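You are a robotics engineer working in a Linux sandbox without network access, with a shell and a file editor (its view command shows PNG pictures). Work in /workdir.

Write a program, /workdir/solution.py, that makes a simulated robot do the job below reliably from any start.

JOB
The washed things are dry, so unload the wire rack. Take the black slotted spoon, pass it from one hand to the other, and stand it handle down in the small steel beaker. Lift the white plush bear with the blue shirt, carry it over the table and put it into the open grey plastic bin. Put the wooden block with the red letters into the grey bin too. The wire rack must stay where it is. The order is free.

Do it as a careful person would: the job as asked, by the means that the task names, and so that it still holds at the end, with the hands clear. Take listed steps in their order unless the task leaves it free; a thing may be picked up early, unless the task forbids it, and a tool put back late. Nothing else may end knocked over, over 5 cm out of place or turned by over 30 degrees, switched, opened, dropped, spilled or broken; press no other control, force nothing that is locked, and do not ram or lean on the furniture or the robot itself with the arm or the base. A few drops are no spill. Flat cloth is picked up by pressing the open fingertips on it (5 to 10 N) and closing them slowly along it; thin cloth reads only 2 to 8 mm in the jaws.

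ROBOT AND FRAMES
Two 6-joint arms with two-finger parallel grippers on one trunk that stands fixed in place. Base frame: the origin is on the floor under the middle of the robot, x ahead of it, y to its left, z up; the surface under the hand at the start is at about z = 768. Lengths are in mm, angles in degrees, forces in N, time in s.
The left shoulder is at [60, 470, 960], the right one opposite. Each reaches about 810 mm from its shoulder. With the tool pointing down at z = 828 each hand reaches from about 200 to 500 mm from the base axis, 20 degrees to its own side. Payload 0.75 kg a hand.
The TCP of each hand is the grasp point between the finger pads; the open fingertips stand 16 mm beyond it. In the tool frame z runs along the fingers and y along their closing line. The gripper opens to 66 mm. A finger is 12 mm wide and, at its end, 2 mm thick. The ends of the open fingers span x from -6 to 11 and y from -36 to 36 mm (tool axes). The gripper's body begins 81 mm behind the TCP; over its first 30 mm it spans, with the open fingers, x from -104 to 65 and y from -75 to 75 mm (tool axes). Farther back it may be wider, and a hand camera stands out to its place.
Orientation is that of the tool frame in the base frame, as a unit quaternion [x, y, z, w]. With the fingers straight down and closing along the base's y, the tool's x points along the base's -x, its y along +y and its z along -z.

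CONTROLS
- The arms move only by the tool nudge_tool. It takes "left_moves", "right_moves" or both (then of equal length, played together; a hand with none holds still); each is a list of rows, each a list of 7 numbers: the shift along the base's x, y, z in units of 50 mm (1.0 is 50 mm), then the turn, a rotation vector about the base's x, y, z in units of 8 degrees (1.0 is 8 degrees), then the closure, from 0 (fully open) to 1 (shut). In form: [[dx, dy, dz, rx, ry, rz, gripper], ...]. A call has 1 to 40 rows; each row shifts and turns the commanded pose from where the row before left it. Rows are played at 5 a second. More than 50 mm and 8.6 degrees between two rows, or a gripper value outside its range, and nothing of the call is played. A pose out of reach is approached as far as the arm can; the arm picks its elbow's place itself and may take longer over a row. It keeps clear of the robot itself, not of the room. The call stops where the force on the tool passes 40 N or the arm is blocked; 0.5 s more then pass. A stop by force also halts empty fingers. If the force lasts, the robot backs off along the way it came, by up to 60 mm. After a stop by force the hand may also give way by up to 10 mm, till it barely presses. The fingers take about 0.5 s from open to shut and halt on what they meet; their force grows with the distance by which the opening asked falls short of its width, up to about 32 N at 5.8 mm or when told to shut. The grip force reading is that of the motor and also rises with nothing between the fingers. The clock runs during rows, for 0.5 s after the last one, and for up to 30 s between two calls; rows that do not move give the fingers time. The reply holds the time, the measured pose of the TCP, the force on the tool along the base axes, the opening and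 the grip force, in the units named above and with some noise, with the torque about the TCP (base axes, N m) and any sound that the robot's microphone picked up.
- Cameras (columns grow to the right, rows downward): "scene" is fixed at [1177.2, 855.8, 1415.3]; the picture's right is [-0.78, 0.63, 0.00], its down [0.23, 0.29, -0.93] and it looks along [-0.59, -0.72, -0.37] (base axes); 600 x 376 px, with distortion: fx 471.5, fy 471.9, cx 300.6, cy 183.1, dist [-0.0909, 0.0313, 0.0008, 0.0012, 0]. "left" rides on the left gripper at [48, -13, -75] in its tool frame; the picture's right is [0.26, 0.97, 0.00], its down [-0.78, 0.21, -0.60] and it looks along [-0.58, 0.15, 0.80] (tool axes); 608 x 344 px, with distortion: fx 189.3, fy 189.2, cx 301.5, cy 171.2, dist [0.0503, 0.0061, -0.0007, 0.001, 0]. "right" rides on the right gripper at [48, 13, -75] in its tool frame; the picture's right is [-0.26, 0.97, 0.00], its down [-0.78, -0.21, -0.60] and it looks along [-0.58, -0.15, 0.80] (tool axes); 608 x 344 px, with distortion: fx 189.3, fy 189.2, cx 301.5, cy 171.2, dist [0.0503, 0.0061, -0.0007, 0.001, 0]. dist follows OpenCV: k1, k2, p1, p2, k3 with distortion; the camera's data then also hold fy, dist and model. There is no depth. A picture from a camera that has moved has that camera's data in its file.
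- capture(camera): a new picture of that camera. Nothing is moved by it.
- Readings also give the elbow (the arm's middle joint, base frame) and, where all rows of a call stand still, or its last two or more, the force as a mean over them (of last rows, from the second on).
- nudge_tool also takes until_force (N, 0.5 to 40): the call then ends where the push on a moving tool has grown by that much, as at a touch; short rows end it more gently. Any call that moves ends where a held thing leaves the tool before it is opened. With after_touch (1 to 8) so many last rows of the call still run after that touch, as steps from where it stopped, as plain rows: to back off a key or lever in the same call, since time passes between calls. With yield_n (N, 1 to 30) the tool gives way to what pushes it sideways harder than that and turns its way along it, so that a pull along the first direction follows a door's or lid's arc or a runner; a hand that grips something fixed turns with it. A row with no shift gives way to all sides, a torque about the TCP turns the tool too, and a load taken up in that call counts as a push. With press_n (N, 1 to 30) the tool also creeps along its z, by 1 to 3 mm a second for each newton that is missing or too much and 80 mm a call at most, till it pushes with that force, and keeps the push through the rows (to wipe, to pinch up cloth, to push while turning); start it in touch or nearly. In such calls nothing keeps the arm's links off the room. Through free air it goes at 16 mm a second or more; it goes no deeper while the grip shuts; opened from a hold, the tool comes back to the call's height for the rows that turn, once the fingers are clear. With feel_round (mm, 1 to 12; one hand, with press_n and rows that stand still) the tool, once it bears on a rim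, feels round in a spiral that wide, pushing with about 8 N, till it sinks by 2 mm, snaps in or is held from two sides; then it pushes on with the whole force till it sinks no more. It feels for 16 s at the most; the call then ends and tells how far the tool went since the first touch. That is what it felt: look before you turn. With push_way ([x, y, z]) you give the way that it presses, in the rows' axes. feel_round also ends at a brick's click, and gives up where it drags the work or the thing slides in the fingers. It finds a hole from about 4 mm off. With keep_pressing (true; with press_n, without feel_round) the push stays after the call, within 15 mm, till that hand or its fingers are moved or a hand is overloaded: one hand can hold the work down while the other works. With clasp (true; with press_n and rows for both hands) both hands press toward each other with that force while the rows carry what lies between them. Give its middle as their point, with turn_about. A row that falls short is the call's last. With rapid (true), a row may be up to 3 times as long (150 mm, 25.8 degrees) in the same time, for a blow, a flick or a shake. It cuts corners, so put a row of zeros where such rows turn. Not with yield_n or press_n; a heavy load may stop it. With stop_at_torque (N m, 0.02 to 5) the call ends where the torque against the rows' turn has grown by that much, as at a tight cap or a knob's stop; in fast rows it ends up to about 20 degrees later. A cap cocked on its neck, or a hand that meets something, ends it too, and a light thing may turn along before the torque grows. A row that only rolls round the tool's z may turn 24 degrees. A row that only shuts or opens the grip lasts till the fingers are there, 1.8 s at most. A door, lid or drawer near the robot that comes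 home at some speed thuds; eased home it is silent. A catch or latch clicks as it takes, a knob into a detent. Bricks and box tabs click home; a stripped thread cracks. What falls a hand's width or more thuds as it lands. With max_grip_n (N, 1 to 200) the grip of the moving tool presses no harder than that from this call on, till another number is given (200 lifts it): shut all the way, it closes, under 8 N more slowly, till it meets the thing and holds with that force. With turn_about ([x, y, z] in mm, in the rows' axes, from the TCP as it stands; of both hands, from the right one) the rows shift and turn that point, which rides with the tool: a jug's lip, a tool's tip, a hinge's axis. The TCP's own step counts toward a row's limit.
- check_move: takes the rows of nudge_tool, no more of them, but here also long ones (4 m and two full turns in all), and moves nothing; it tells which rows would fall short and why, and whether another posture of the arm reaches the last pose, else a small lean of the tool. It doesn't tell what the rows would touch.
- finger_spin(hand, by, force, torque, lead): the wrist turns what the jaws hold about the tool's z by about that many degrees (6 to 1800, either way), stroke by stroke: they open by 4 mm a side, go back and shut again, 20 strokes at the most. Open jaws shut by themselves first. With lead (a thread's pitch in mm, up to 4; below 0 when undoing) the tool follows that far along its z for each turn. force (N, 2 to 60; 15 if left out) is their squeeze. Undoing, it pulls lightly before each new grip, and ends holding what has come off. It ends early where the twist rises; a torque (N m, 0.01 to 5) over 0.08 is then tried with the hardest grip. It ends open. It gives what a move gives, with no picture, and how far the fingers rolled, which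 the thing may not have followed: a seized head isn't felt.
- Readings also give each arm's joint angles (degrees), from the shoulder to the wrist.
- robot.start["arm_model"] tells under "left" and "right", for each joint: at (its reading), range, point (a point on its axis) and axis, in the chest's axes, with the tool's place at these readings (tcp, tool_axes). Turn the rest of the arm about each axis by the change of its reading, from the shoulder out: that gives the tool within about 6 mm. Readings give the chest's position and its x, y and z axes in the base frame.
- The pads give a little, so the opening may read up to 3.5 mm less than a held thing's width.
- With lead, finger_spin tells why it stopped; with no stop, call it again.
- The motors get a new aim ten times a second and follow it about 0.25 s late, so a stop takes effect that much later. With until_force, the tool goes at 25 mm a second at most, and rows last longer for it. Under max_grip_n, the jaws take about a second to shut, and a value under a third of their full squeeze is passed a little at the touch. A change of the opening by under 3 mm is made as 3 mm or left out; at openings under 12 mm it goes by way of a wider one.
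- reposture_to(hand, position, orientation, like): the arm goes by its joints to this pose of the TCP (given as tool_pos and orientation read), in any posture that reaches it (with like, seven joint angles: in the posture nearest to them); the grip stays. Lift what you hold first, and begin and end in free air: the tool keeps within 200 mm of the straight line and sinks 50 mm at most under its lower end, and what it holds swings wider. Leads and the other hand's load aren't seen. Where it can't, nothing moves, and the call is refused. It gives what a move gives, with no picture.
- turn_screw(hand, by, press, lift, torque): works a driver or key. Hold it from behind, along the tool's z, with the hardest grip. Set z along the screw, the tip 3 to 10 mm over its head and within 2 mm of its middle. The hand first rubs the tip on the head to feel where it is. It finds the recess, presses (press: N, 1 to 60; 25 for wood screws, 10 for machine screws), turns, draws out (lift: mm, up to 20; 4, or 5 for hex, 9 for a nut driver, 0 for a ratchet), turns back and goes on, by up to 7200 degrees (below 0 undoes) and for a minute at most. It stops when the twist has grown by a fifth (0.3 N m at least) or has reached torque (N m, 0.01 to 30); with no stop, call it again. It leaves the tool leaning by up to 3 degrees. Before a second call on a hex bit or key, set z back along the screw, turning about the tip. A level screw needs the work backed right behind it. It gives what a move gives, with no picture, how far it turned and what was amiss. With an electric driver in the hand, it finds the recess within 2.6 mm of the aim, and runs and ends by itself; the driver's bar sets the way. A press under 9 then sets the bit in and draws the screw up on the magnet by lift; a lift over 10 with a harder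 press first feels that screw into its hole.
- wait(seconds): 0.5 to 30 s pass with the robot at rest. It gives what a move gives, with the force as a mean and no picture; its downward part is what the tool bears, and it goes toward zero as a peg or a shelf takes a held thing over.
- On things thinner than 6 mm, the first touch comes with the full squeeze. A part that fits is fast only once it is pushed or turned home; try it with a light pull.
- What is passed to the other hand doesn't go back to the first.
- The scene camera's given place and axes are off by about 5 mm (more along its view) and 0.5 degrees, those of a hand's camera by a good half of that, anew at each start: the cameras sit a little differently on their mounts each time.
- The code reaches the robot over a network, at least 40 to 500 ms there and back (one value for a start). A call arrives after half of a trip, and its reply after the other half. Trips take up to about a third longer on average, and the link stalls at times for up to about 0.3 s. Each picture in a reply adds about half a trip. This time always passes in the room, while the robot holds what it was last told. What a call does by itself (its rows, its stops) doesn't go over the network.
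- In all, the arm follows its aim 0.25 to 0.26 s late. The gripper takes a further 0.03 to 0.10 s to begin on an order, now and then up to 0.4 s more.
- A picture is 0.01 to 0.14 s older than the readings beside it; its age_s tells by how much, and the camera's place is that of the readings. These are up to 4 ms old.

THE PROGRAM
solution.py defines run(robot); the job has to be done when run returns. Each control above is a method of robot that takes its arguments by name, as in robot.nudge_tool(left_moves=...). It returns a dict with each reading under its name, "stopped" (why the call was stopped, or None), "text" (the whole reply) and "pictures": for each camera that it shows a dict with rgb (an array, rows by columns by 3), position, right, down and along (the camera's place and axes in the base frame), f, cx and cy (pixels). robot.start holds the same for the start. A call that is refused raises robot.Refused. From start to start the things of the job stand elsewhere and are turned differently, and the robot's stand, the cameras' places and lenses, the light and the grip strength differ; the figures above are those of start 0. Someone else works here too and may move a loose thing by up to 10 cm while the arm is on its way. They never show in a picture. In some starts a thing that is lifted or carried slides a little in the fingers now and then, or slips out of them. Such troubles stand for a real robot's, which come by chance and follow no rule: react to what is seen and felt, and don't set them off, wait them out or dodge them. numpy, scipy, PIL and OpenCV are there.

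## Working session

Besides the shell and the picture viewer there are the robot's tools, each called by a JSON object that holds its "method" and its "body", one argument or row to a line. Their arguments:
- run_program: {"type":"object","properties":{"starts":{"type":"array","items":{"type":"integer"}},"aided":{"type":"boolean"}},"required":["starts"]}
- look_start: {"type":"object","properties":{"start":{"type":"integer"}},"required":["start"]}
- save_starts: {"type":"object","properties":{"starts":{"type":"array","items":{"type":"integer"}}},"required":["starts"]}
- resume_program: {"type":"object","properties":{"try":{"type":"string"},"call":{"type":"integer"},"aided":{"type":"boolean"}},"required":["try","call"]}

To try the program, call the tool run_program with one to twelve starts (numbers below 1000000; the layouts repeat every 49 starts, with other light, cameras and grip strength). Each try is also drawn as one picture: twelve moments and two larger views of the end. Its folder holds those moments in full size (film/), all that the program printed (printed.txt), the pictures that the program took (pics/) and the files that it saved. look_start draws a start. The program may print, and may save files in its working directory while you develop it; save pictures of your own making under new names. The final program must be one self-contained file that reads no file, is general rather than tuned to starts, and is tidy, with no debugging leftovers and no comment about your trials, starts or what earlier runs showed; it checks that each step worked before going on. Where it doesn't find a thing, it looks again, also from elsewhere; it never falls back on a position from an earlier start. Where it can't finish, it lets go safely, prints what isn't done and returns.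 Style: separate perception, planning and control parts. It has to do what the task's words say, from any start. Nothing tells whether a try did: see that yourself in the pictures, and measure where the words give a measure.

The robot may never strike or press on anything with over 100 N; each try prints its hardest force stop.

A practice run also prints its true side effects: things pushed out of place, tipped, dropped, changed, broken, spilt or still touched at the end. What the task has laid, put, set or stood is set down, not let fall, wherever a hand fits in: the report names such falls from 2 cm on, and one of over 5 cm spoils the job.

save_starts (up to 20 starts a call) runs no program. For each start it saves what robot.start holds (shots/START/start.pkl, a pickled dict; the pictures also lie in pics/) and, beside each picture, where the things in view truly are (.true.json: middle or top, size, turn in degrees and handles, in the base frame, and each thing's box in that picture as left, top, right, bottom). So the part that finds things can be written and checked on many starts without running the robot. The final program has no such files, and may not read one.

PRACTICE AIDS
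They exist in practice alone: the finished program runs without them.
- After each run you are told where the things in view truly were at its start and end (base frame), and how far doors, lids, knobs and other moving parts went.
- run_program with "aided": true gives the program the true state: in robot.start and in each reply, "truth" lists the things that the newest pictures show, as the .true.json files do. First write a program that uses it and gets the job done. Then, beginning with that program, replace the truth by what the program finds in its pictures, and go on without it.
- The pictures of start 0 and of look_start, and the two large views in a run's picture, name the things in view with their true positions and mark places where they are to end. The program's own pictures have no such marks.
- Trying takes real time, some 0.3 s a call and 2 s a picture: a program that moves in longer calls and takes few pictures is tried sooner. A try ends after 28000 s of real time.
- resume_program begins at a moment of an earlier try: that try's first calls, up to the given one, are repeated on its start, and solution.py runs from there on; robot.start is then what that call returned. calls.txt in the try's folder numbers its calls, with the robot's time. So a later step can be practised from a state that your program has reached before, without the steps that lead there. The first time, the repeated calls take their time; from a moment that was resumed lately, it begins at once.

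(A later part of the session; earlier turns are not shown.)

```bash
cd /workdir && cat dev/logwrap.py dev/build.sh dev/show.py dev/lg.py dev/t_find.py dev/fake.py dev/sheet.py dev/ds.py; cat runs/008_start0/printed.txt | head -120
```

```text
# ---- development only: record the run
import pickle as _pickle, time as _time
np.set_printoptions(precision=1, suppress=True, linewidth=200)
VIEWS = []; EVENTS = []; _G = {}
_NAMES = {'beaker':'steel beaker','bin':'grey toy bin','block':'letter block','spoon':'slotted spoon','bear':'plush toy'}
def _truth(rep):
    for t in rep.get('truth') or []:
        if 'centre' in t and t['name'] in list(_NAMES.values()) + ['wire rack']:
            T = _G['T']; old = T.get(t['name'])
            b = _G.get('body'); heldn = [_NAMES[h.thing.name] for h in b.hands.values() if h.thing] if b else []
            if old and np.abs(np.array(t['centre']) - old['centre']).max() > 2.5 and t['name'] not in heldn:
                print('    [%d] TRUTH %s' % (len(_G['rec'].log) - 1, t['name']), old['centre'], '->', t['centre'], t.get('yaw'), t.get('tilt'))
            T[t['name']] = t; _G['T0'].setdefault(t['name'], t)
def _true_pose(th):
    T = _G['T']; n = _NAMES[th.name]
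    if n not in T or 'W' not in _G: return None
    t = T[n]; c = np.array(t['centre']); W = _G['W']
    if th is BEAR:
        k = np.array(t['corners']); ax = unit(flat(k[:2].mean(0) - k[2:].mean(0))); return W @ Pose(c + ax * 0, turn([0, 0, yaw_of(ax)]))
    if th is SPOON: return W @ Pose(c, turn([0, 0, t['yaw'] - 90]))
    if th is not BLOCK: c[2] = TABLE + th.rest
    return W @ Pose(c, turn([0, 0, t['yaw']]))
def DEBUG(what, *a):
    if 'rec' not in _G: return
    n = len(_G['rec'].log) - 1; b = _G['body']; tt = [r[2]['t'] for r in _G['rec'].log if 't' in r[2]][-1]
    if 'W' not in _G and b.rack is not None and 'wire rack' in _G['T0']:
        t = _G['T0']['wire rack']; _G['W'] = b.rack @ Pose(at_height(t['centre'], TABLE), turn([0, 0, t['yaw'] + 90])).inv()
    head = '  [%d %.0fs] %s' % (n, tt, what)
    if what in ('hint', 'spot', 'confirm', 'held', 'stands'):
        th, seen = a[:2]; pose = a[2] @ seen.pose if len(a) > 2 else seen.pose; t = _true_pose(th); e = ''
        if t is not None:
            dy = yaw_of(pose.R[:, 0]) - yaw_of(t.R[:, 0]); dy = (dy + th.period / 2) % th.period - th.period / 2 if th.period else 0
            e = 'err %s' % np.r_[(pose.apply([4, 0, 4]) if th is SPOON else pose.p) - t.p, dy]
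        if what == 'held': e += ' change %s tip %s tilt %.0f/%s' % (seen.pose.minus(a[3].held)[:3], seen.pose.apply(SPOON.end), tilt_of(pose.R[:, 0]), _G['T'].get('slotted spoon', {}).get('tilt'))
        print(head, th.name, 'c %.2f s %.2f' % (seen.contrast, seen.shown), 'sure' if seen.sure else 'fits' if seen.fits else 'NO', pose.p, e)
        EVENTS.append(dict(what=what, n=n, thing=th.name, pose=(pose.p, pose.R), view=len(VIEWS) - 1, true=None if t is None else (t.p, t.R)))
    elif what == 'eased': print(head, a[0].side, a[0].pose.minus(a[1]), 'F', np.array([r[2] for r in _G['rec'].log if 't' in r[2]][-1][a[0].side + '_wrist_force']))
    elif what == 'took': print(head, a[0].side, 'width', a[0].width, a[0].held.p)
    elif isinstance(a[0], Planner):
        pl, cost, path, bulk, ob = a
        if what not in ('look', 'rise') or cost > 3:
            print(head, pl.side, 'cost %.1f gap %.0f' % (cost, min(bulk.gap(p, ob) for p in path)), pl.calibration.joints(pl.side, path[-1]).round().astype(int), 'z', (path[-1].R[:, 2] * 100).round().astype(int))
    else: print(head, *a)
class _Rec:
    def __init__(s, r):
        s._r = r; s.start = r.start; s.Refused = r.Refused; s.log = [('start', {}, dict(r.start))]
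    def __getattr__(s, name):
        def call(**kw):
            rep = getattr(s._r, name)(**kw); s.log.append((name, kw, dict(rep))); _truth(rep)
            if rep.get('stopped'): print('    [%d] stopped:' % (len(s.log) - 1), rep['stopped'][:150])
            for l in rep.get('text', '').split('\n'):
                if ':' in l and l.split(':')[0].split('_')[0].split()[0] not in ('t', 'left', 'right', 'chest', 'stops', 'stopped') or (':' not in l and l not in ('taken', '')):
                    print('    [%d] text:' % (len(s.log) - 1), l[:200])
            return rep
        return call
_look = Body.look
def _look2(self, side, *a, **k):
    _G['body'] = self
    v = _look(self, side, *a, **k)
    VIEWS.append(dict(n=len(self.robot.log) - 1, side=side, pose=(v.pose.p, v.pose.R), fitted=getattr(v, 'fitted', None), rack=(self.rack.p, self.rack.R) if self.rack is not None else None,
                      hands={h: (x.pose.p, x.pose.R, x.width) for h, x in self.hands.items()}, clear=np.packbits(v.clear > .5)))
    return v
Body.look = _look2
_run = run
def run(robot):
    rec = _Rec(robot); _G.clear(); _G.update(rec=rec, T={}, T0={}); VIEWS.clear(); EVENTS.clear(); _truth(robot.start); t0 = _time.process_time()
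    try: _run(rec)
    finally:
        _pickle.dump((rec.log, VIEWS, EVENTS), open('log.pkl', 'wb'))
        print('cpu %.0f s' % (_time.process_time() - t0))
#!/bin/bash
# build.sh [extra files...] : joins src/*.py (and extras) into solution.py; with no extras the DEBUG lines are dropped
cd /workdir
if [ $# -eq 0 ]; then cat src/[0-9]*.py | grep -v '^ *DEBUG(' > solution.py; else cat src/[0-9]*.py "$@" > solution.py; fi
(cat src/[0-9]*.py; echo; echo 'def DEBUG(*a): pass') > dev/core.py
# show.py run event-index... : pictures that a sighting used, with the fit drawn
import sys; sys.path.insert(0,'/workdir/dev')
from t_find import *
TH={t.name:t for t in (BEAKER,BIN,BLOCK,BEAR,SPOON)}
def events(run): return pickle.load(open('/workdir/runs/'+run+'/log.pkl','rb'))[2]
def used(e,V):
    k=e['view']; vs=[V[k]]
    while k>0 and V[k-1].n==V[k].n-1 and len(vs)<3: k-=1; vs.insert(0,V[k])
    return vs
def tile(v,th,pose,label,mask=True):
    im=cv2.cvtColor(v.rgb,4).copy()
    if mask:
        cs,_=cv2.findContours((v.clear<.5).astype(np.uint8),cv2.RETR_LIST,cv2.CHAIN_APPROX_NONE); cv2.drawContours(im,cs,-1,(200,120,0),1)
    if th: draw(im,v,th,pose)
    cv2.putText(im,label,(3,338),0,.5,(0,255,255)); return im[:344] if im.shape[0]<=344 else im[16:360]
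if __name__=='__main__':
    ims=[]
    for a in sys.argv[1:]:
        if 'start' in a: run=a; log,V=load(run); E=events(run); continue
        n=int(a); es=[e for e in E if e['n']==n]
        if not es: v=[v for v in V if v.n==n][0]; ims.append(tile(v,None,None,'%d %s'%(n,v.side))); continue
        for v in used(es[0],V):
            im=tile(v,TH[es[0]['thing']],Pose(*es[0]['pose']),'%d %s'%(v.n,v.side))
            ims.append(im)
    montage(ims,3,'/workdir/view/a.png')
import sys,pickle,glob,time; sys.path.insert(0,'/workdir/dev')
from core import *
from mont import montage
np.set_printoptions(precision=1,suppress=True,linewidth=200)
def load(run):
    if not run.startswith('/'): run='/workdir/runs/'+run
    log,V=pickle.load(open(run+'/log.pkl','rb'))[:2]; out=[]
    for d in V:
        rep=log[d['n']][2]
        if d['side'] not in rep.get('pictures',{}): rep=log[0][2]
        v=View(rep['pictures'][d['side']],Pose(*d['pose'])); v.side=d['side']; v.n=d['n']; v.fitted=d['fitted']
        v.rack=Pose(*d['rack']) if d['rack'] else None; v.hands={h:(Pose(p,R),w) for h,(p,R,w) in d['hands'].items()}
        v.clear=np.unpackbits(d['clear'])[:v.clear.size].reshape(v.clear.shape).astype(np.float32); v.truth=rep.get('truth'); out.append(v)
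    return log,out
def gridimg(M,A,B,sc=3,step=20,label=''):
    im=cv2.resize((np.clip(M,0,1)*255).astype(np.uint8),None,fx=sc,fy=sc,interpolation=cv2.INTER_LINEAR)
    if im.ndim==2: im=cv2.cvtColor(im,8)
    for a in range(int(np.ceil(A[0]/step))*step,int(A[-1]),step):
        r=int(((a-A[0])/(A[1]-A[0])+.5)*sc); cv2.line(im,(0,r),(2000,r),(0,110,0),1); cv2.putText(im,str(a),(0,r),0,.35,(0,255,255))
    for b in range(int(np.ceil(B[0]/step))*step,int(B[-1]),step):
        r=int(((b-B[0])/(B[1]-B[0])+.5)*sc); cv2.line(im,(r,0),(r,2000),(0,110,0),1); cv2.putText(im,str(b),(r,10),0,.35,(0,255,255))
    cv2.putText(im,label,(im.shape[1]-70,im.shape[0]-8),0,.7,(0,255,255),2); return im
import sys; sys.path.insert(0,'/workdir/dev')
from ds import *
def true_pose(th,T,W):
    n={'beaker':'steel beaker','bin':'grey toy bin','block':'letter block','spoon':'slotted spoon','bear':'plush toy'}[th.name]
    if n not in T: return None
    t=T[n]; c=np.array(t['centre'])
    if th is BEAR:
        k=np.array(t['corners']); ax=unit(flat(k[:2].mean(0)-k[2:].mean(0))); return W@Pose(c+ax*5,turn([0,0,yaw_of(ax)]))
    if th is SPOON: return W@Pose(c+4*heading(t['yaw']+90),turn([0,0,t['yaw']-90]))
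    if th is not BLOCK: c[2]=TABLE+th.rest
    return W@Pose(c,turn([0,0,t['yaw']]))
def draw(im,v,th,pose,col=(0,255,0)):
    eye=pose.local(v.pose.p)[None,None]
    for look,i,o,w in th.probes(eye,np.full((1,1,1),1.5)):
        if np.max(w)<=0: continue
        for u in v.project(pose.apply(((i+o)/2 if th is not BLOCK else i).reshape(-1,3))): cv2.circle(im,(int(u[0]*16),int(u[1]*16)),10,col,-1,16,4)
def err(th,f,t):
    dy=yaw_of(f.R[:,0])-yaw_of(t.R[:,0]); dy=(dy+th.period/2)%th.period-th.period/2 if th.period else 0
    return np.r_[f.p-t.p,dy]
if __name__=='__main__':
    S=set0(); th={t.name:t for t in (BEAKER,BIN,BLOCK,BEAR,SPOON)}[sys.argv[1]]; sides=sys.argv[2]; rad=float(sys.argv[3]); rng=np.random.default_rng(1); ims=[]; E=[]; t0=time.time()
    for v in S:
        if v.side[0] not in sides: continue
        t=true_pose(th,v.T,v.W)
        if t is None: continue
        shown=Search(th,[(v,t)]).contrast(np.zeros((1,6)),1.5)[1][0]
        f=find(th,[v],t.p+rng.uniform(-.5,.5,3)*rad,rad); e=err(th,f.pose,t); ok=norm(e[:2])<25 and abs(e[3])<20
        E.append([shown,f.good,ok,f.contrast,*e])
        if (f.good and not ok) or (shown>.6 and not f.good):
            print(v.name,'%.2f %.2f %.2f'%(shown,f.shown,f.contrast),f.good,e)
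            im=cv2.cvtColor(v.rgb,4).copy(); draw(im,v,th,f.pose); draw(im,v,th,t,(255,0,255)); cv2.putText(im,v.name,(3,338),0,.5,(0,255,255)); ims.append(im)
    E=np.array(E); g=(E[:,1]>0)&(E[:,2]>0); np.set_printoptions(precision=2)
    print(th.name,len(E),'visible',(E[:,0]>.6).sum(),'good',g.sum(),'false',((E[:,1]>0)&(E[:,2]==0)).sum(),'contrast',np.percentile(E[g,3],[5,50,95]),'wrong',np.percentile(E[E[:,2]==0,3],[50,90,100]) if (E[:,2]==0).any() else '','err',E[g,4:].mean(0),E[g,4:].std(0),'time %.2f'%((time.time()-t0)/len(E)))
    if ims: montage(ims[:9],3,'/workdir/view/a.png')
# a kinematic stand-in for the robot, to test planning on all layouts
import sys; sys.path.insert(0,'/workdir/dev')
from t_find import *
import core, geo
class Fake:
    Refused=KeyError
    def __init__(s,st): s.start=st
def dbg(what,*a):
    if isinstance(a[0],Planner):
        pl,cost,path,bulk,ob=a
        R.append('%s %.1f/%.0f/%.0f'%(what.split()[0],cost,min(bulk.gap(p,ob) for p in path),tilt_of(-path[-1].R[:,2])))
core.DEBUG=dbg
def layout(s):
    import json
    return geo.truth(s)
for s in eval(sys.argv[1]):
    R=[]; t0=time.time(); st=geo.start(s); T=layout(s); b=Body(Fake(st)); r,l=b.hands['right'],b.hands['left']
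    b.rack=Pose(at_height(T['wire rack']['centre'],TABLE),turn([0,0,-1]))
    for th in (BIN,BEAKER): 
        t=true_pose(th,T,Pose())
        if t is not None: b.places[th]=t
    b.places[BEAR]=b.rack@Pose([57,-59,34],turn([0,0,59])); b.places[BLOCK]=b.rack@Pose([60,80,17]); b.places[SPOON]=b.rack@Pose([-126,19,9],turn([0,0,187])@turn([0,9,0]))
    try:
        l.read=l.plan.lookout(b.rack); R.append('out %.1f %.1f'%(l.plan.strain(l.read),r.plan.strain(r.plan.lookout(b.rack))))
        for th in (BEAR,BLOCK,SPOON):
            r.width=66; r.thing=None
            above,g=r.plan.grasp(r.pose,th,b.places[th],th.grips(),b.obstacles(r,but=th))
            r.read=g; r.thing=th; r.held=th.seated(g.inv()@b.places.pop(th)); r.width={BEAR:12,BLOCK:33,SPOON:8}[th]
            r.read=r.plan.lift(g,r.bulk,b.obstacles(r))[1]
            if th is not SPOON and BIN in b.places:
                a,d=r.plan.drop_off(r.pose,r.bulk,th,r.held,b.places[BIN],b.obstacles(r)); b.places[th]=d@r.held; r.read=a
        offer,flip=l.plan.handover(r.plan,r.held,b.obstacles()); sp=offer@r.held; g=l.plan.receive(sp,flip)[-1]
        R.append('flip%d %s'%(flip,sp.p.round()))
        if BEAKER in b.places: l.plan.insertion(g,Bulk(5),g.inv()@sp,b.places[BEAKER].p,b.obstacles())
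    except Trouble as e: R.append('TROUBLE %s'%e)
    print(s,' | '.join(R),'%.1fs'%(time.time()-t0))
import sys; sys.path.insert(0,'/workdir/dev')
from lg import *
def wires(im,v,rack=None):
    for u in v.project((rack or v.rack).apply(RACK_POINTS)): cv2.circle(im,(int(u[0]*16),int(u[1]*16)),8,(0,255,0),-1,16,4)
if __name__=='__main__':
    log,V=load(sys.argv[1]); a,b=int(sys.argv[2]),int(sys.argv[3]); ims=[]
    for v in V[a:b]:
        im=cv2.cvtColor(v.rgb,4).copy()
        if len(sys.argv)>4: wires(im,v)
        cv2.putText(im,'%d %d %s %s'%(V.index(v),v.n,v.side,v.fitted),(3,338),0,.5,(0,255,255)); ims.append(im)
    montage(ims,3,'/workdir/view/a.png'); print(len(V))
import sys; sys.path.insert(0,'/workdir/dev')
from lg import *
def set0():
    out=[]
    for o in pickle.load(open('/workdir/dev/set0.pkl','rb')):
        v=View(o['pic'],Pose(*o['pose'])); v.side=o['side']; v.s=o['s']; v.rack=Pose(*o['rack']); v.W=Pose(*o['W']); v.T=o['T']; v.name='%d%s'%(v.s,v.side[0])
        for h,(p,R,w) in o['hands'].items():
            for part in gripper_parts(w)[:2 if h==v.side else 9]: v.hide(Pose(p,R).apply(part),3)
        out.append(v)
    return out
  [4 15s] hint bin c 0.56 s 2.65 sure [ 553.1 -482.4  843. ] err [ 3.7 -2.3  0.   0.2]
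  [4 15s] hint beaker c 0.32 s 2.21 NO [414.1 190.3 868. ] err [-3.9  2.5  0.   0. ]
  [4 15s] hint bear c 0.53 s 3.83 sure [ 511.1 -193.5  805.3] err [-1.4 -1.   3.3  2.1]
  [4 15s] hint block c 0.12 s 3.00 NO [521.2 -52.2 783.6] err [ 0.7  1.5 -1.4 -0.5]
  [4 15s] hint spoon c 0.51 s 4.13 sure [ 332.1 -111.5  776. ] err [-1.2  0.2  0.3  0. ]
  [6 36s] spot bin c 0.64 s 0.90 sure [ 551.5 -478.5  843. ] err [ 2.1  1.5  0.  -1. ]
  [8 40s] spot bear c 0.86 s 1.00 sure [ 510.1 -192.   807.4] err [-2.5  0.5  5.4 -1.6]
  [8 40s] take the bear right cost 0.5 gap 15 [ 33  39  70   2  42 -26] z [ 22  18 -96]
  [11 47s] confirm bear c 0.71 s 0.94 sure [ 515.  -193.4  808. ] err [ 2.5 -0.9  6.  -4.4]
  [14 50s] confirm bear c 0.67 s 0.82 sure [ 514.  -194.2  807.7] err [ 1.4 -1.7  5.7 -4.3]
    [15] TRUTH plush toy [526.0, -174.0, 802.0] -> [528.0, -169.0, 800.0] None None
  [16 55s] eased right [ 0.  -0.   0.2  1.  -0.   0.3] F [-16.3 -10.9   2.8]
    [17] TRUTH plush toy [529.0, -169.0, 800.0] -> [532.0, -170.0, 801.0] None None
  [17 58s] took right width 10.6 [6.5 1.1 1.6]
  [19 64s] set the bear down right cost 0.2 gap 21 [  0  46  81   4  47 -39] z [ 12   8 -99]
  [24 71s] spot bin c 0.49 s 1.89 sure [ 553.3 -483.6  843. ] err [ 3.9 -3.6  0.  -0.7]
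  [26 78s] eased right [ 0.1 -0.7  0.  -0.4  2.1  1.4] F [-4.5 -0.4  8.2]
    [28] TRUTH plush toy [545.0, -455.0, 801.0] -> [542.0, -455.0, 801.0] None None
  [31 88s] spot bear c 0.74 s 1.00 sure [ 527.3 -477.3  804.6] err [ 2.8 -3.5  3.6  4.1]
  [33 97s] spot bin c 0.75 s 0.90 sure [ 554.  -480.2  843. ] err [ 4.5 -0.1  0.  -0. ]
  [35 102s] spot block c 0.48 s 1.00 sure [518.  -52.7 785.2] err [-2.5  1.   0.2  2.3]
  [35 102s] take the block right cost 1.3 gap 11 [  43   24   44    1   46 -144] z [ 26  28 -92]
  [39 114s] confirm block c 0.41 s 1.00 sure [520.9 -53.  784.8] err [ 0.4  0.6 -0.2  1.7]
  [42 118s] confirm block c 0.77 s 1.00 sure [521.1 -51.8 783.3] err [ 0.6  1.9 -1.7  0.4]
  [44 123s] eased right [-0.2 -0.1  0.   0.4  0.2 -0. ] F [-21.5 -22.    3.2]
    [45] TRUTH letter block [532.0, -35.0, 785.0] -> [531.0, -31.0, 788.0] -86.0 10
  [45 125s] took right width 33.6 [ 0.4  0.  12. ]
  [47 131s] set the block down right cost 3.8 gap 6 [   0   26   44    5   61 -123] z [ 18  10 -98]
  [52 142s] spot bin c 0.50 s 2.12 sure [ 551.7 -481.6  843. ] err [ 2.2 -1.5  0.   0.3]
  [54 149s] eased right [-0.1 -0.5  0.1  0.5 -1.3  0.1] F [-25.9  -1.2   2. ]
    [55] TRUTH letter block [664.0, -456.0, 801.0] -> [664.0, -450.0, 789.0] -145.0 0
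    [56] TRUTH letter block [664.0, -450.0, 789.0] -> [655.0, -451.0, 789.0] -150.0 0
  [59 158s] spot block c 0.62 s 1.00 sure [ 642.6 -471.2  783.8] err [ 5.1  0.2 -5.2 -0.4]
  [61 164s] spot beaker c 0.48 s 1.00 NO [416.9 190.  868. ] err [-1.   2.2  0.   0. ]
  [63 168s] spot beaker c 0.93 s 1.00 sure [417.5 189.3 868. ] err [-0.5  1.4  0.   0. ]
  [66 176s] spot spoon c 0.60 s 0.97 sure [ 334.9 -112.2  781.5] err [ 2.2 -0.8  6.3  1.7]
  [66 176s] take the spoon right cost 0.3 gap 17 [  46   32   59    7   67 -146] z [-14   4 -99]
  [68 182s] confirm spoon c 0.50 s 1.00 sure [ 341.5 -110.8  781.1] err [8.8 0.5 6.  1.2]
  [71 185s] confirm spoon c 0.54 s 1.00 sure [ 345.3 -110.8  781. ] err [12.6  0.5  5.8  0.5]
  [72 189s] eased right [-0.   0.   0.1 -1.6 -0.6  0.9] F [ 0.9 -0.5  5.4]
  [73 191s] took right width 8.2 [-51.7   0.   16. ]
    [74] TRUTH wire rack [472.0, -115.0, 823.0] -> [470.0, -118.0, 823.0] -90.0 0
  [75 197s] take the spoon over left cost 0.1 gap 40 [-31  68 104 -87  52  22] z [ -3 -90 -44]
  [81 212s] held spoon c 0.43 s 1.48 NO [361.1  25.8 922.6] err [ 3.   3.5 -5.9 -1.5] change [-3.3 11.6  1.3] tip [30.5 -2.5 -7.8] tilt 82/77
Trouble: the spoon is not to be seen in the right hand
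  [83 217s] take the spoon over left cost 0.1 gap 40 [-31  69 104 -88  51  22] z [ -3 -90 -44]
  [89 230s] held spoon c 0.41 s 1.50 NO [356.   23.7 923.4] err [ 3.   4.3 -6.2 -1.5] change [-2.8 11.8  0.8] tip [30.4 -0.7 -8.5] tilt 82/77
Trouble: the spoon is not to be seen in the right hand
  [91 235s] take the spoon over left cost 0.1 gap 40 [-31  69 105 -88  51  22] z [ -3 -90 -44]
  [97 248s] held spoon c 0.40 s 1.49 NO [355.8  24.9 926.7] err [ 2.7  5.4 -4.7 -1.7] change [-2.2 11.1  0.4] tip [29.7  0.  -8.9] tilt 82/77
Trouble: the spoon is not to be seen in the right hand
  [97 248s] take the spoon over left cost 0.1 gap 40 [-32  69 105 -88  51  22] z [ -3 -90 -44]
  [103 263s] held spoon c 0.41 s 1.50 NO [354.7  24.2 929.9] err [ 2.6  4.7 -4.5 -1.3] change [-2.9 10.6  0.4] tip [30.6  0.4 -8.7] tilt 81/77
Trouble: the spoon is not to be seen in the right hand
  [103 263s] take the spoon over left cost 0.1 gap 40 [-32  69 105 -89  50  22] z [ -3 -90 -44]
  [109 278s] held spoon c 0.42 s 1.49 NO [354.1  23.4 931.3] err [ 3.2  5.  -5.2 -1.1] change [-5.8 11.   1.2] tip [30.9  0.6 -9.3] tilt 81/77
Trouble: the spoon is not to be seen in the right hand
Not done: spoon into the beaker
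cpu 24 s
```

View /workdir/runs/008_start0/film.png

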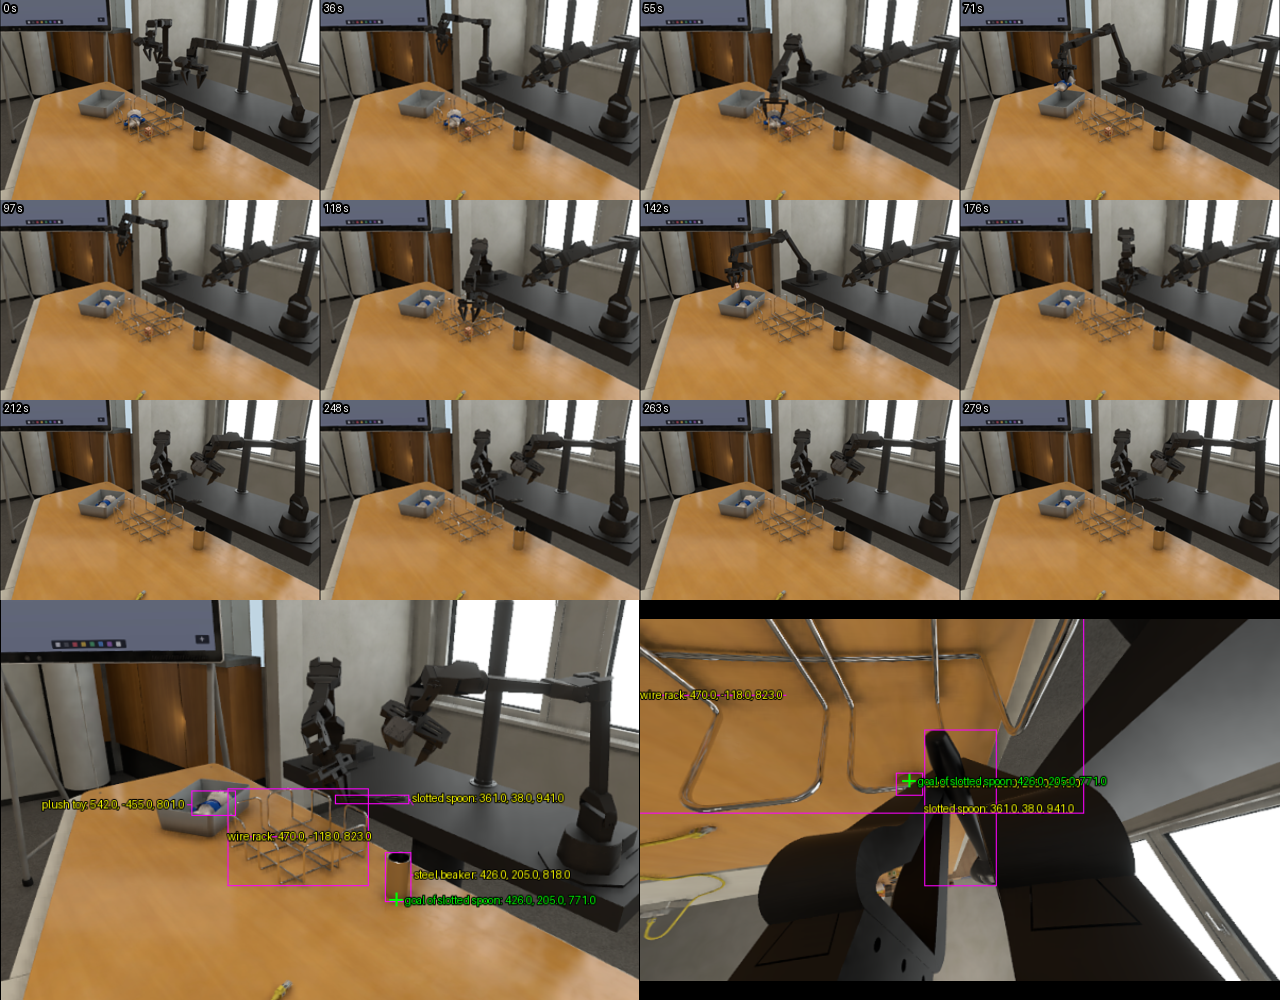

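```bash
cd /workdir && python dev/show.py 008_start0 66 68 71 81 61 63 && cat runs/008_start1/printed.txt | head -60
```

```text
  [4 14s] hint bin c 0.29 s 2.63 NO [ 408.  -500.5  843. ] err [2.4 4.5 0.  2. ]
  [4 14s] hint beaker c 0.16 s 4.18 NO [ 355.4 -197.4  868. ] err [-119.5 -488.6    0.     0. ]
  [4 14s] hint bear c 0.57 s 3.80 sure [ 451.8 -125.6  805.5] err [-3.   2.2  3.5  6.2]
  [4 14s] hint block c 0.16 s 4.53 NO [461.6  12.6 783.8] err [ 1.1  1.5 -1.2  1.7]
  [4 14s] hint spoon c 0.41 s 3.18 NO [271.4 -50.6 774.4] err [-2.8  0.  -1.3 -0.6]
  [6 34s] spot bin c 0.76 s 0.90 sure [ 407.  -504.6  843. ] err [1.3 0.4 0.  1. ]
  [8 38s] spot bear c 0.80 s 1.00 sure [ 454.9 -127.6  805.3] err [0.1 0.2 3.3 1.5]
  [8 38s] take the bear right cost 0.9 gap 13 [ 36  42  74  -2  49 -14] z [ 19   5 -98]
  [11 44s] confirm bear c 0.73 s 0.90 sure [ 457.9 -127.2  806.6] err [ 3.   0.7  4.6 -0.9]
  [14 47s] confirm bear c 0.72 s 0.82 sure [ 457.7 -128.4  807.1] err [ 2.9 -0.6  5.1 -5.8]
    [15] stopped: stopped in row 7 (right hand): the force on the tool changed by as much as was asked; the commanded pose now lies on the row's line, as far along as t
  [17 53s] eased right [-0.   0.3  0.2 -1.2  0.3 -0. ] F [-5.5 -3.2 -1.1]
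  [18 55s] took right width 10.3 [ 5.7 -1.1  1.2]
  [20 60s] set the bear down right cost 0.3 gap 22 [ -9  63 112  -1  35  31] z [ 12  -7 -99]
  [25 68s] spot bin c 0.24 s 1.82 NO [ 403.  -520.8  843. ] err [ -2.7 -15.8   0.    1. ]
  [25 68s] look right cost 8.1 gap 40 [-23  67  73  12  96  42] z [-10  18 -98]
  [27 71s] spot bin c 0.19 s 0.06 NO [ 415.  -503.8  843. ] err [ 9.3  1.2  0.  -1.8]
  [27 71s] look right cost 7.8 gap 40 [-23  85  91  15  81 120] z [ 16  13 -98]
  [29 78s] spot bin c 0.24 s 0.08 NO [ 476.9 -502.5  843. ] err [71.3  2.5  0.  85. ]
  [29 78s] look right cost 7.5 gap 40 [ 10  83  90 -10  85  96] z [  4 -25 -97]
  [31 82s] spot bin c 0.08 s 0.03 NO [ 439.7 -440.6  843. ] err [34.  64.4  0.  39.7]
  [31 82s] look right cost 7.7 gap 40 [ -7  79  61   5 110  78] z [   0    0 -100]
  [33 86s] spot bin c 0.06 s 0.37 NO [ 689.7 -632.2  843. ] err [ 284.  -127.2    0.   -72.8]
Trouble: the bin is not to be seen
  [33 86s] set the bear down right cost 0.4 gap 22 [ -9  62 112  -1  35  30] z [ 12  -7 -99]
  [38 92s] spot bin c 0.25 s 1.81 NO [ 403.3 -520.9  843. ] err [ -2.4 -15.9   0.    1. ]
  [38 92s] look right cost 8.1 gap 40 [-23  67  73  12  96  42] z [-10  18 -98]
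  [40 95s] spot bin c 0.18 s 0.06 NO [ 415.5 -504.7  843. ] err [ 9.8  0.3  0.  -1.3]
  [40 95s] look right cost 7.8 gap 40 [-23  85  91  15  81 120] z [ 16  13 -98]
  [42 103s] spot bin c 0.23 s 0.08 NO [ 426.1 -505.4  843. ] err [20.5 -0.4  0.  -4.5]
  [42 103s] look right cost 7.5 gap 40 [ 10  83  90 -10  85  96] z [  4 -25 -97]
  [44 107s] spot bin c 0.06 s 0.02 NO [ 424.  -560.4  843. ] err [ 18.3 -55.4   0.  -88.3]
  [44 107s] look right cost 7.7 gap 40 [ -7  79  61   5 110  78] z [   0    0 -100]
  [46 111s] spot bin c 0.06 s 0.37 NO [ 691.3 -636.4  843. ] err [ 285.6 -131.4    0.   -72.7]
Trouble: the bin is not to be seen
  [46 111s] set the bear down right cost 0.4 gap 22 [ -9  62 112  -1  35  30] z [ 12  -7 -99]
  [51 117s] spot bin c 0.25 s 1.82 NO [ 403.1 -520.8  843. ] err [ -2.6 -15.8   0.    1. ]
  [51 117s] look right cost 8.1 gap 40 [-23  67  73  12  96  42] z [-10  18 -98]
  [53 121s] spot bin c 0.19 s 0.06 NO [ 418.7 -548.7  843. ] err [ 13.  -43.7   0.   86.5]
  [53 121s] look right cost 7.8 gap 40 [-23  85  91  15  81 120] z [ 16  13 -98]
  [55 128s] spot bin c 0.25 s 0.08 NO [ 414.9 -508.2  843. ] err [ 9.3 -3.2  0.   0.8]
  [55 128s] look right cost 7.5 gap 40 [ 10  83  90 -10  85  96] z [  4 -25 -97]
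  [57 132s] spot bin c 0.05 s 0.18 NO [ 211.9 -503.3  843. ] err [-193.8    1.7    0.   -24.9]
  [57 132s] look right cost 7.7 gap 40 [ -7  79  61   5 110  78] z [   0    0 -100]
  [59 135s] spot bin c 0.05 s 0.35 NO [ 687.9 -643.2  843. ] err [ 282.2 -138.2    0.   -72.2]
Trouble: the bin is not to be seen
  [59 135s] set the bear down right cost 0.4 gap 22 [ -9  63 112  -1  35  31] z [ 12  -7 -99]
  [64 142s] spot bin c 0.24 s 1.82 NO [ 402.9 -520.8  843. ] err [ -2.8 -15.8   0.    0.9]
  [64 142s] look right cost 8.1 gap 40 [-23  68  73  12  96  42] z [-10  18 -98]
  [66 145s] spot bin c 0.17 s 0.06 NO [ 416.5 -541.1  843. ] err [ 10.8 -36.1   0.   83.1]
  [66 145s] look right cost 7.8 gap 40 [-23  85  91  15  81 120] z [ 16  13 -98]
  [68 153s] spot bin c 0.23 s 0.08 NO [ 426.7 -505.   843. ] err [21.   0.   0.  -4.5]
  [68 153s] look right cost 7.5 gap 40 [ 10  83  90 -10  85  96] z [  4 -25 -97]
  [70 157s] spot bin c 0.06 s 0.22 NO [ 216.9 -478.7  843. ] err [-188.8   26.3    0.    58. ]
  [70 157s] look right cost 7.7 gap 40 [ -7  79  61   5 110  78] z [   0    0 -100]
  [72 161s] spot bin c 0.05 s 0.37 NO [ 693.1 -630.7  843. ] err [ 287.4 -125.7    0.   -72.3]
Trouble: the bin is not to be seen
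  [72 161s] set the bear down right cost 0.4 gap 22 [ -9  63 112  -1  35  31] z [ 12  -7 -99]
  [77 167s] spot bin c 0.25 s 1.79 NO [ 403.  -521.1  843. ] err [ -2.7 -16.1   0.    0.9]
  [77 167s] look right cost 8.1 gap 40 [-23  68  73  12  96  42] z [-10  18 -98]
```

View /workdir/view/a.png

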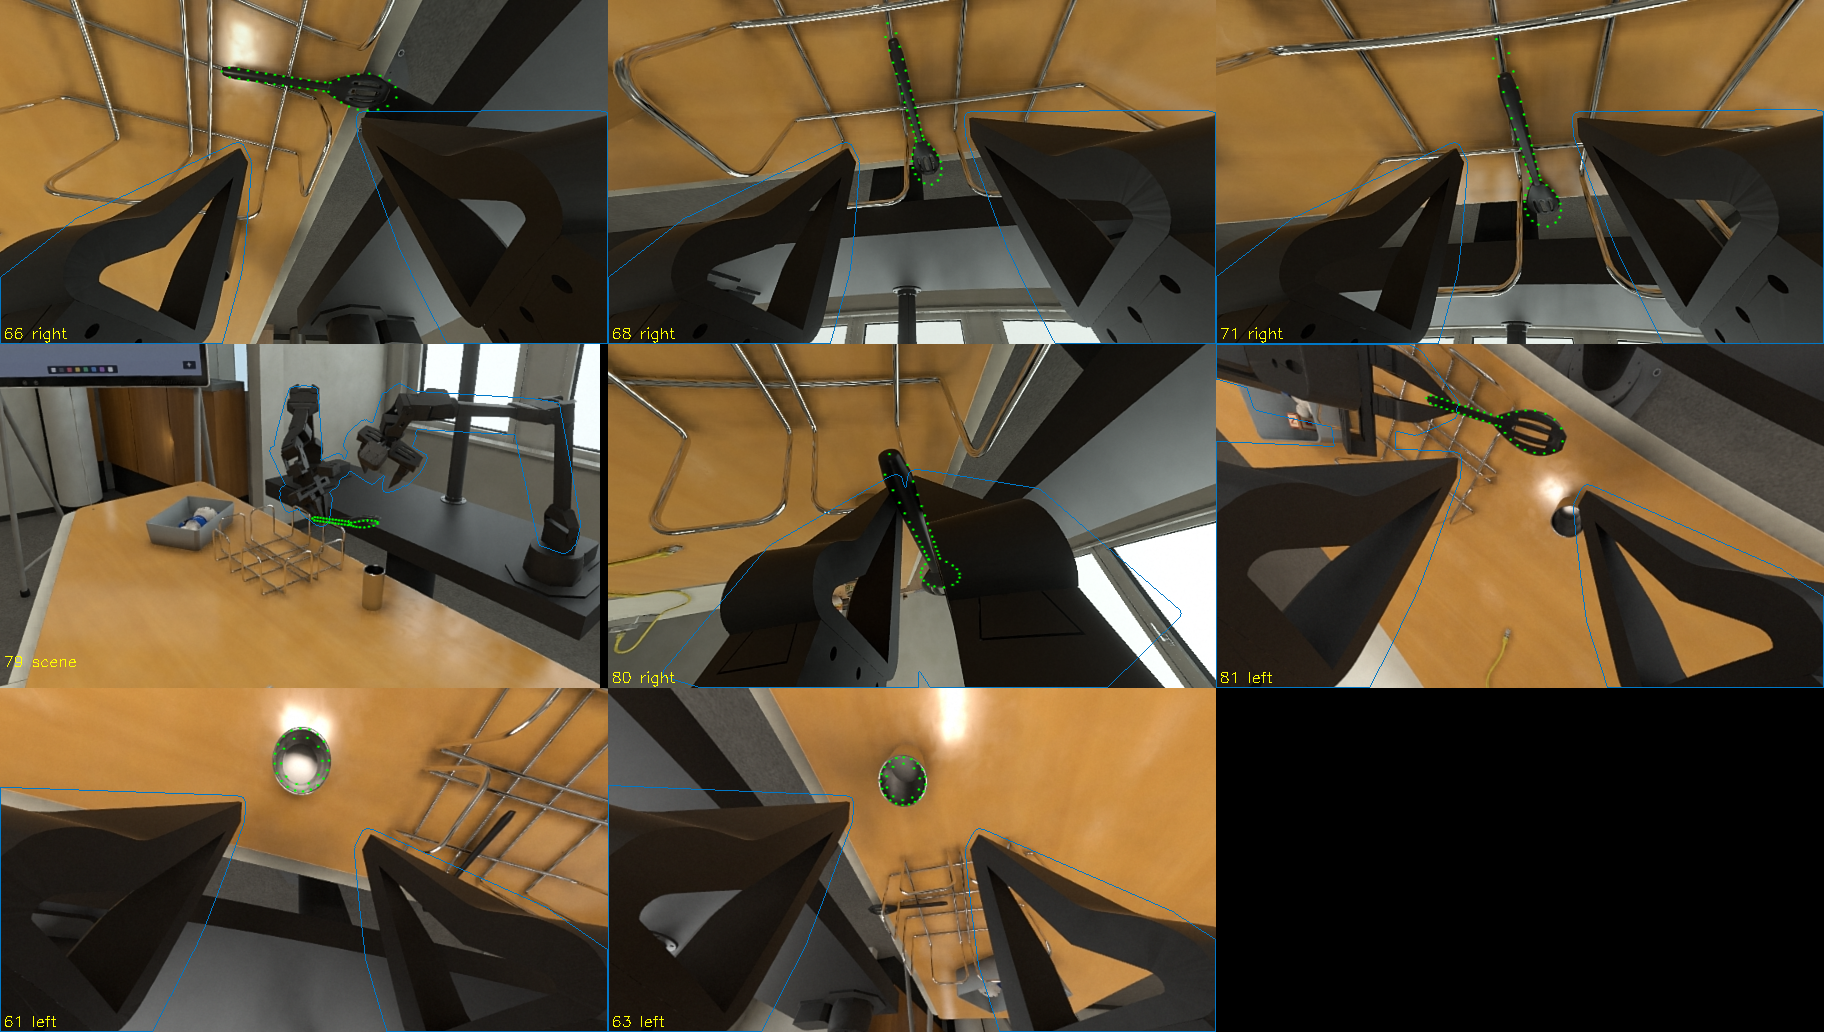

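```bash
cd /workdir && ls -la --time-style=full-iso runs/008_start0 runs/008_start1 | head -30; tail -3 runs/008_start1/printed.txt; tail -2 runs/008_start1/calls.txt | cut -c1-200; ls -la --time-style=full-iso runs/008_start1/pics | (head -5; tail -2); python dev/show.py 008_start1 4 6 25 18
```

```text
runs/008_start0:
total 28412
drwxr-xr-x 4 agent agent     4096 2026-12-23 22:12:18.740199757 +0000 .
drwxr-xr-x 9 agent agent     4096 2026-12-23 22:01:51.684173309 +0000 ..
-rw-r--r-- 1 agent agent     2250 1970-01-01 00:00:00.000000000 +0000 calls.txt
drwxr-xr-x 2 agent agent     4096 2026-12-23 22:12:18.720199757 +0000 film
-rw-r--r-- 1 agent agent  1410302 1970-01-01 00:00:00.000000000 +0000 film.png
-rw-r--r-- 1 agent agent 27574375 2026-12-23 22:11:39.304198094 +0000 log.pkl
drwxr-xr-x 2 agent agent     4096 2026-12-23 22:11:38.950519033 +0000 pics
-rw-r--r-- 1 agent agent     5060 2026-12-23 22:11:39.308198094 +0000 printed.txt
-rw-r--r-- 1 agent agent    70786 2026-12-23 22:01:48.960770070 +0000 solution.py

runs/008_start1:
total 52872
drwxr-xr-x 4 agent agent     4096 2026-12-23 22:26:28.000235578 +0000 .
drwxr-xr-x 9 agent agent     4096 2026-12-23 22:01:51.684173309 +0000 ..
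-rw-r--r-- 1 agent agent     3348 1970-01-01 00:00:00.000000000 +0000 calls.txt
drwxr-xr-x 2 agent agent     4096 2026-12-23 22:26:27.984235577 +0000 film
-rw-r--r-- 1 agent agent  1265995 1970-01-01 00:00:00.000000000 +0000 film.png
-rw-r--r-- 1 agent agent 52760696 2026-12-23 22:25:48.600233916 +0000 log.pkl
drwxr-xr-x 2 agent agent     4096 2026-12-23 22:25:48.264067949 +0000 pics
-rw-r--r-- 1 agent agent    11028 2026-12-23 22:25:48.600233916 +0000 printed.txt
-rw-r--r-- 1 agent agent    70786 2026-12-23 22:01:51.688330631 +0000 solution.py
Trouble: the spoon is not to be seen in the right hand
Not done: bear into the bin, block into the bin, spoon into the beaker
cpu 39 s
161 384.6 s capture
162 384.7 s capture
total 23412
drwxr-xr-x 2 agent agent   4096 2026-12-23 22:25:48.264067949 +0000 .
drwxr-xr-x 4 agent agent   4096 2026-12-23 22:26:28.000235578 +0000 ..
-rw-r--r-- 1 agent agent    271 1970-01-01 00:00:00.000000000 +0000 000_left.json
-rw-r--r-- 1 agent agent 334153 1970-01-01 00:00:00.000000000 +0000 000_left.png
-rw-r--r-- 1 agent agent    271 1970-01-01 00:00:00.000000000 +0000 190_left.json
-rw-r--r-- 1 agent agent 336860 1970-01-01 00:00:00.000000000 +0000 190_left.pngTraceback (most recent call last):
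  File "/workdir/dev/show.py", line 21, in <module>
    if not es: v=[v for v in V if v.n==n][0]; ims.append(tile(v,None,None,'%d %s'%(n,v.side))); continue
                 ~~~~~~~~~~~~~~~~~~~~~~~~^^^
IndexError: list index out of range
```

View /workdir/view/a.png

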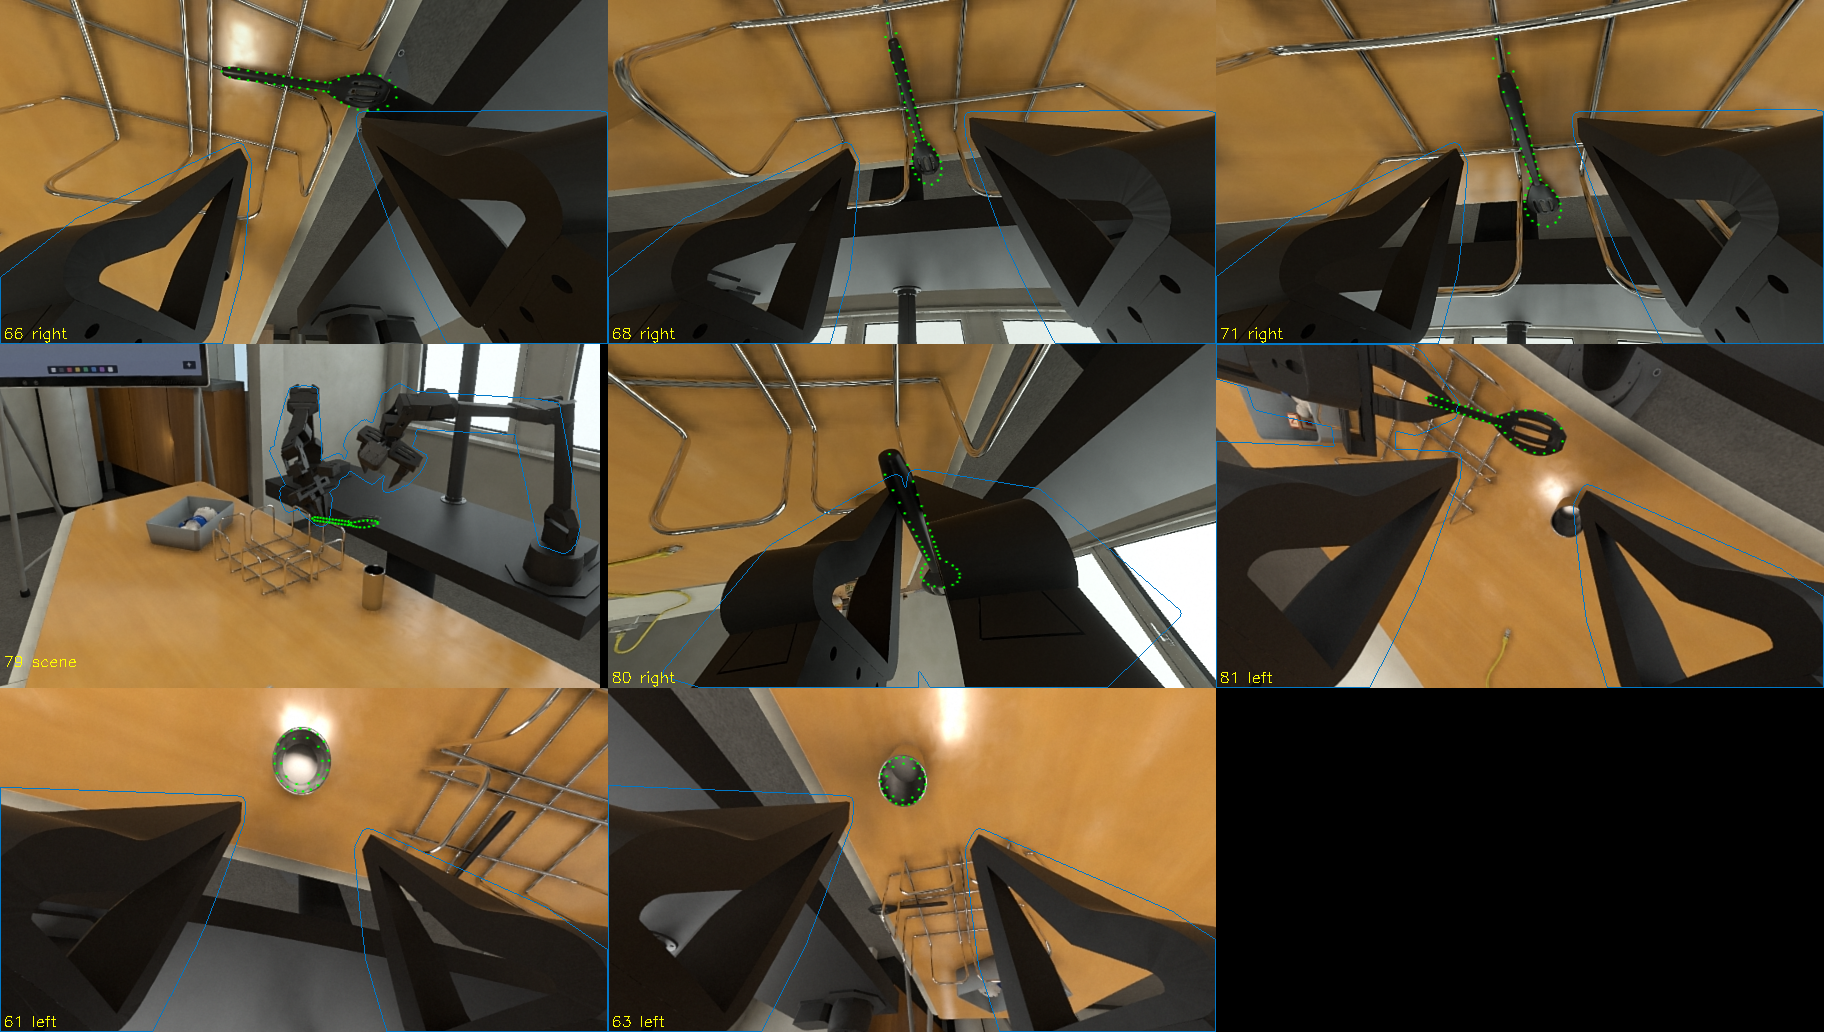

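```bash
cd /workdir && python dev/show.py 008_start1 4 6 25 27
```

```text
(no output)
```

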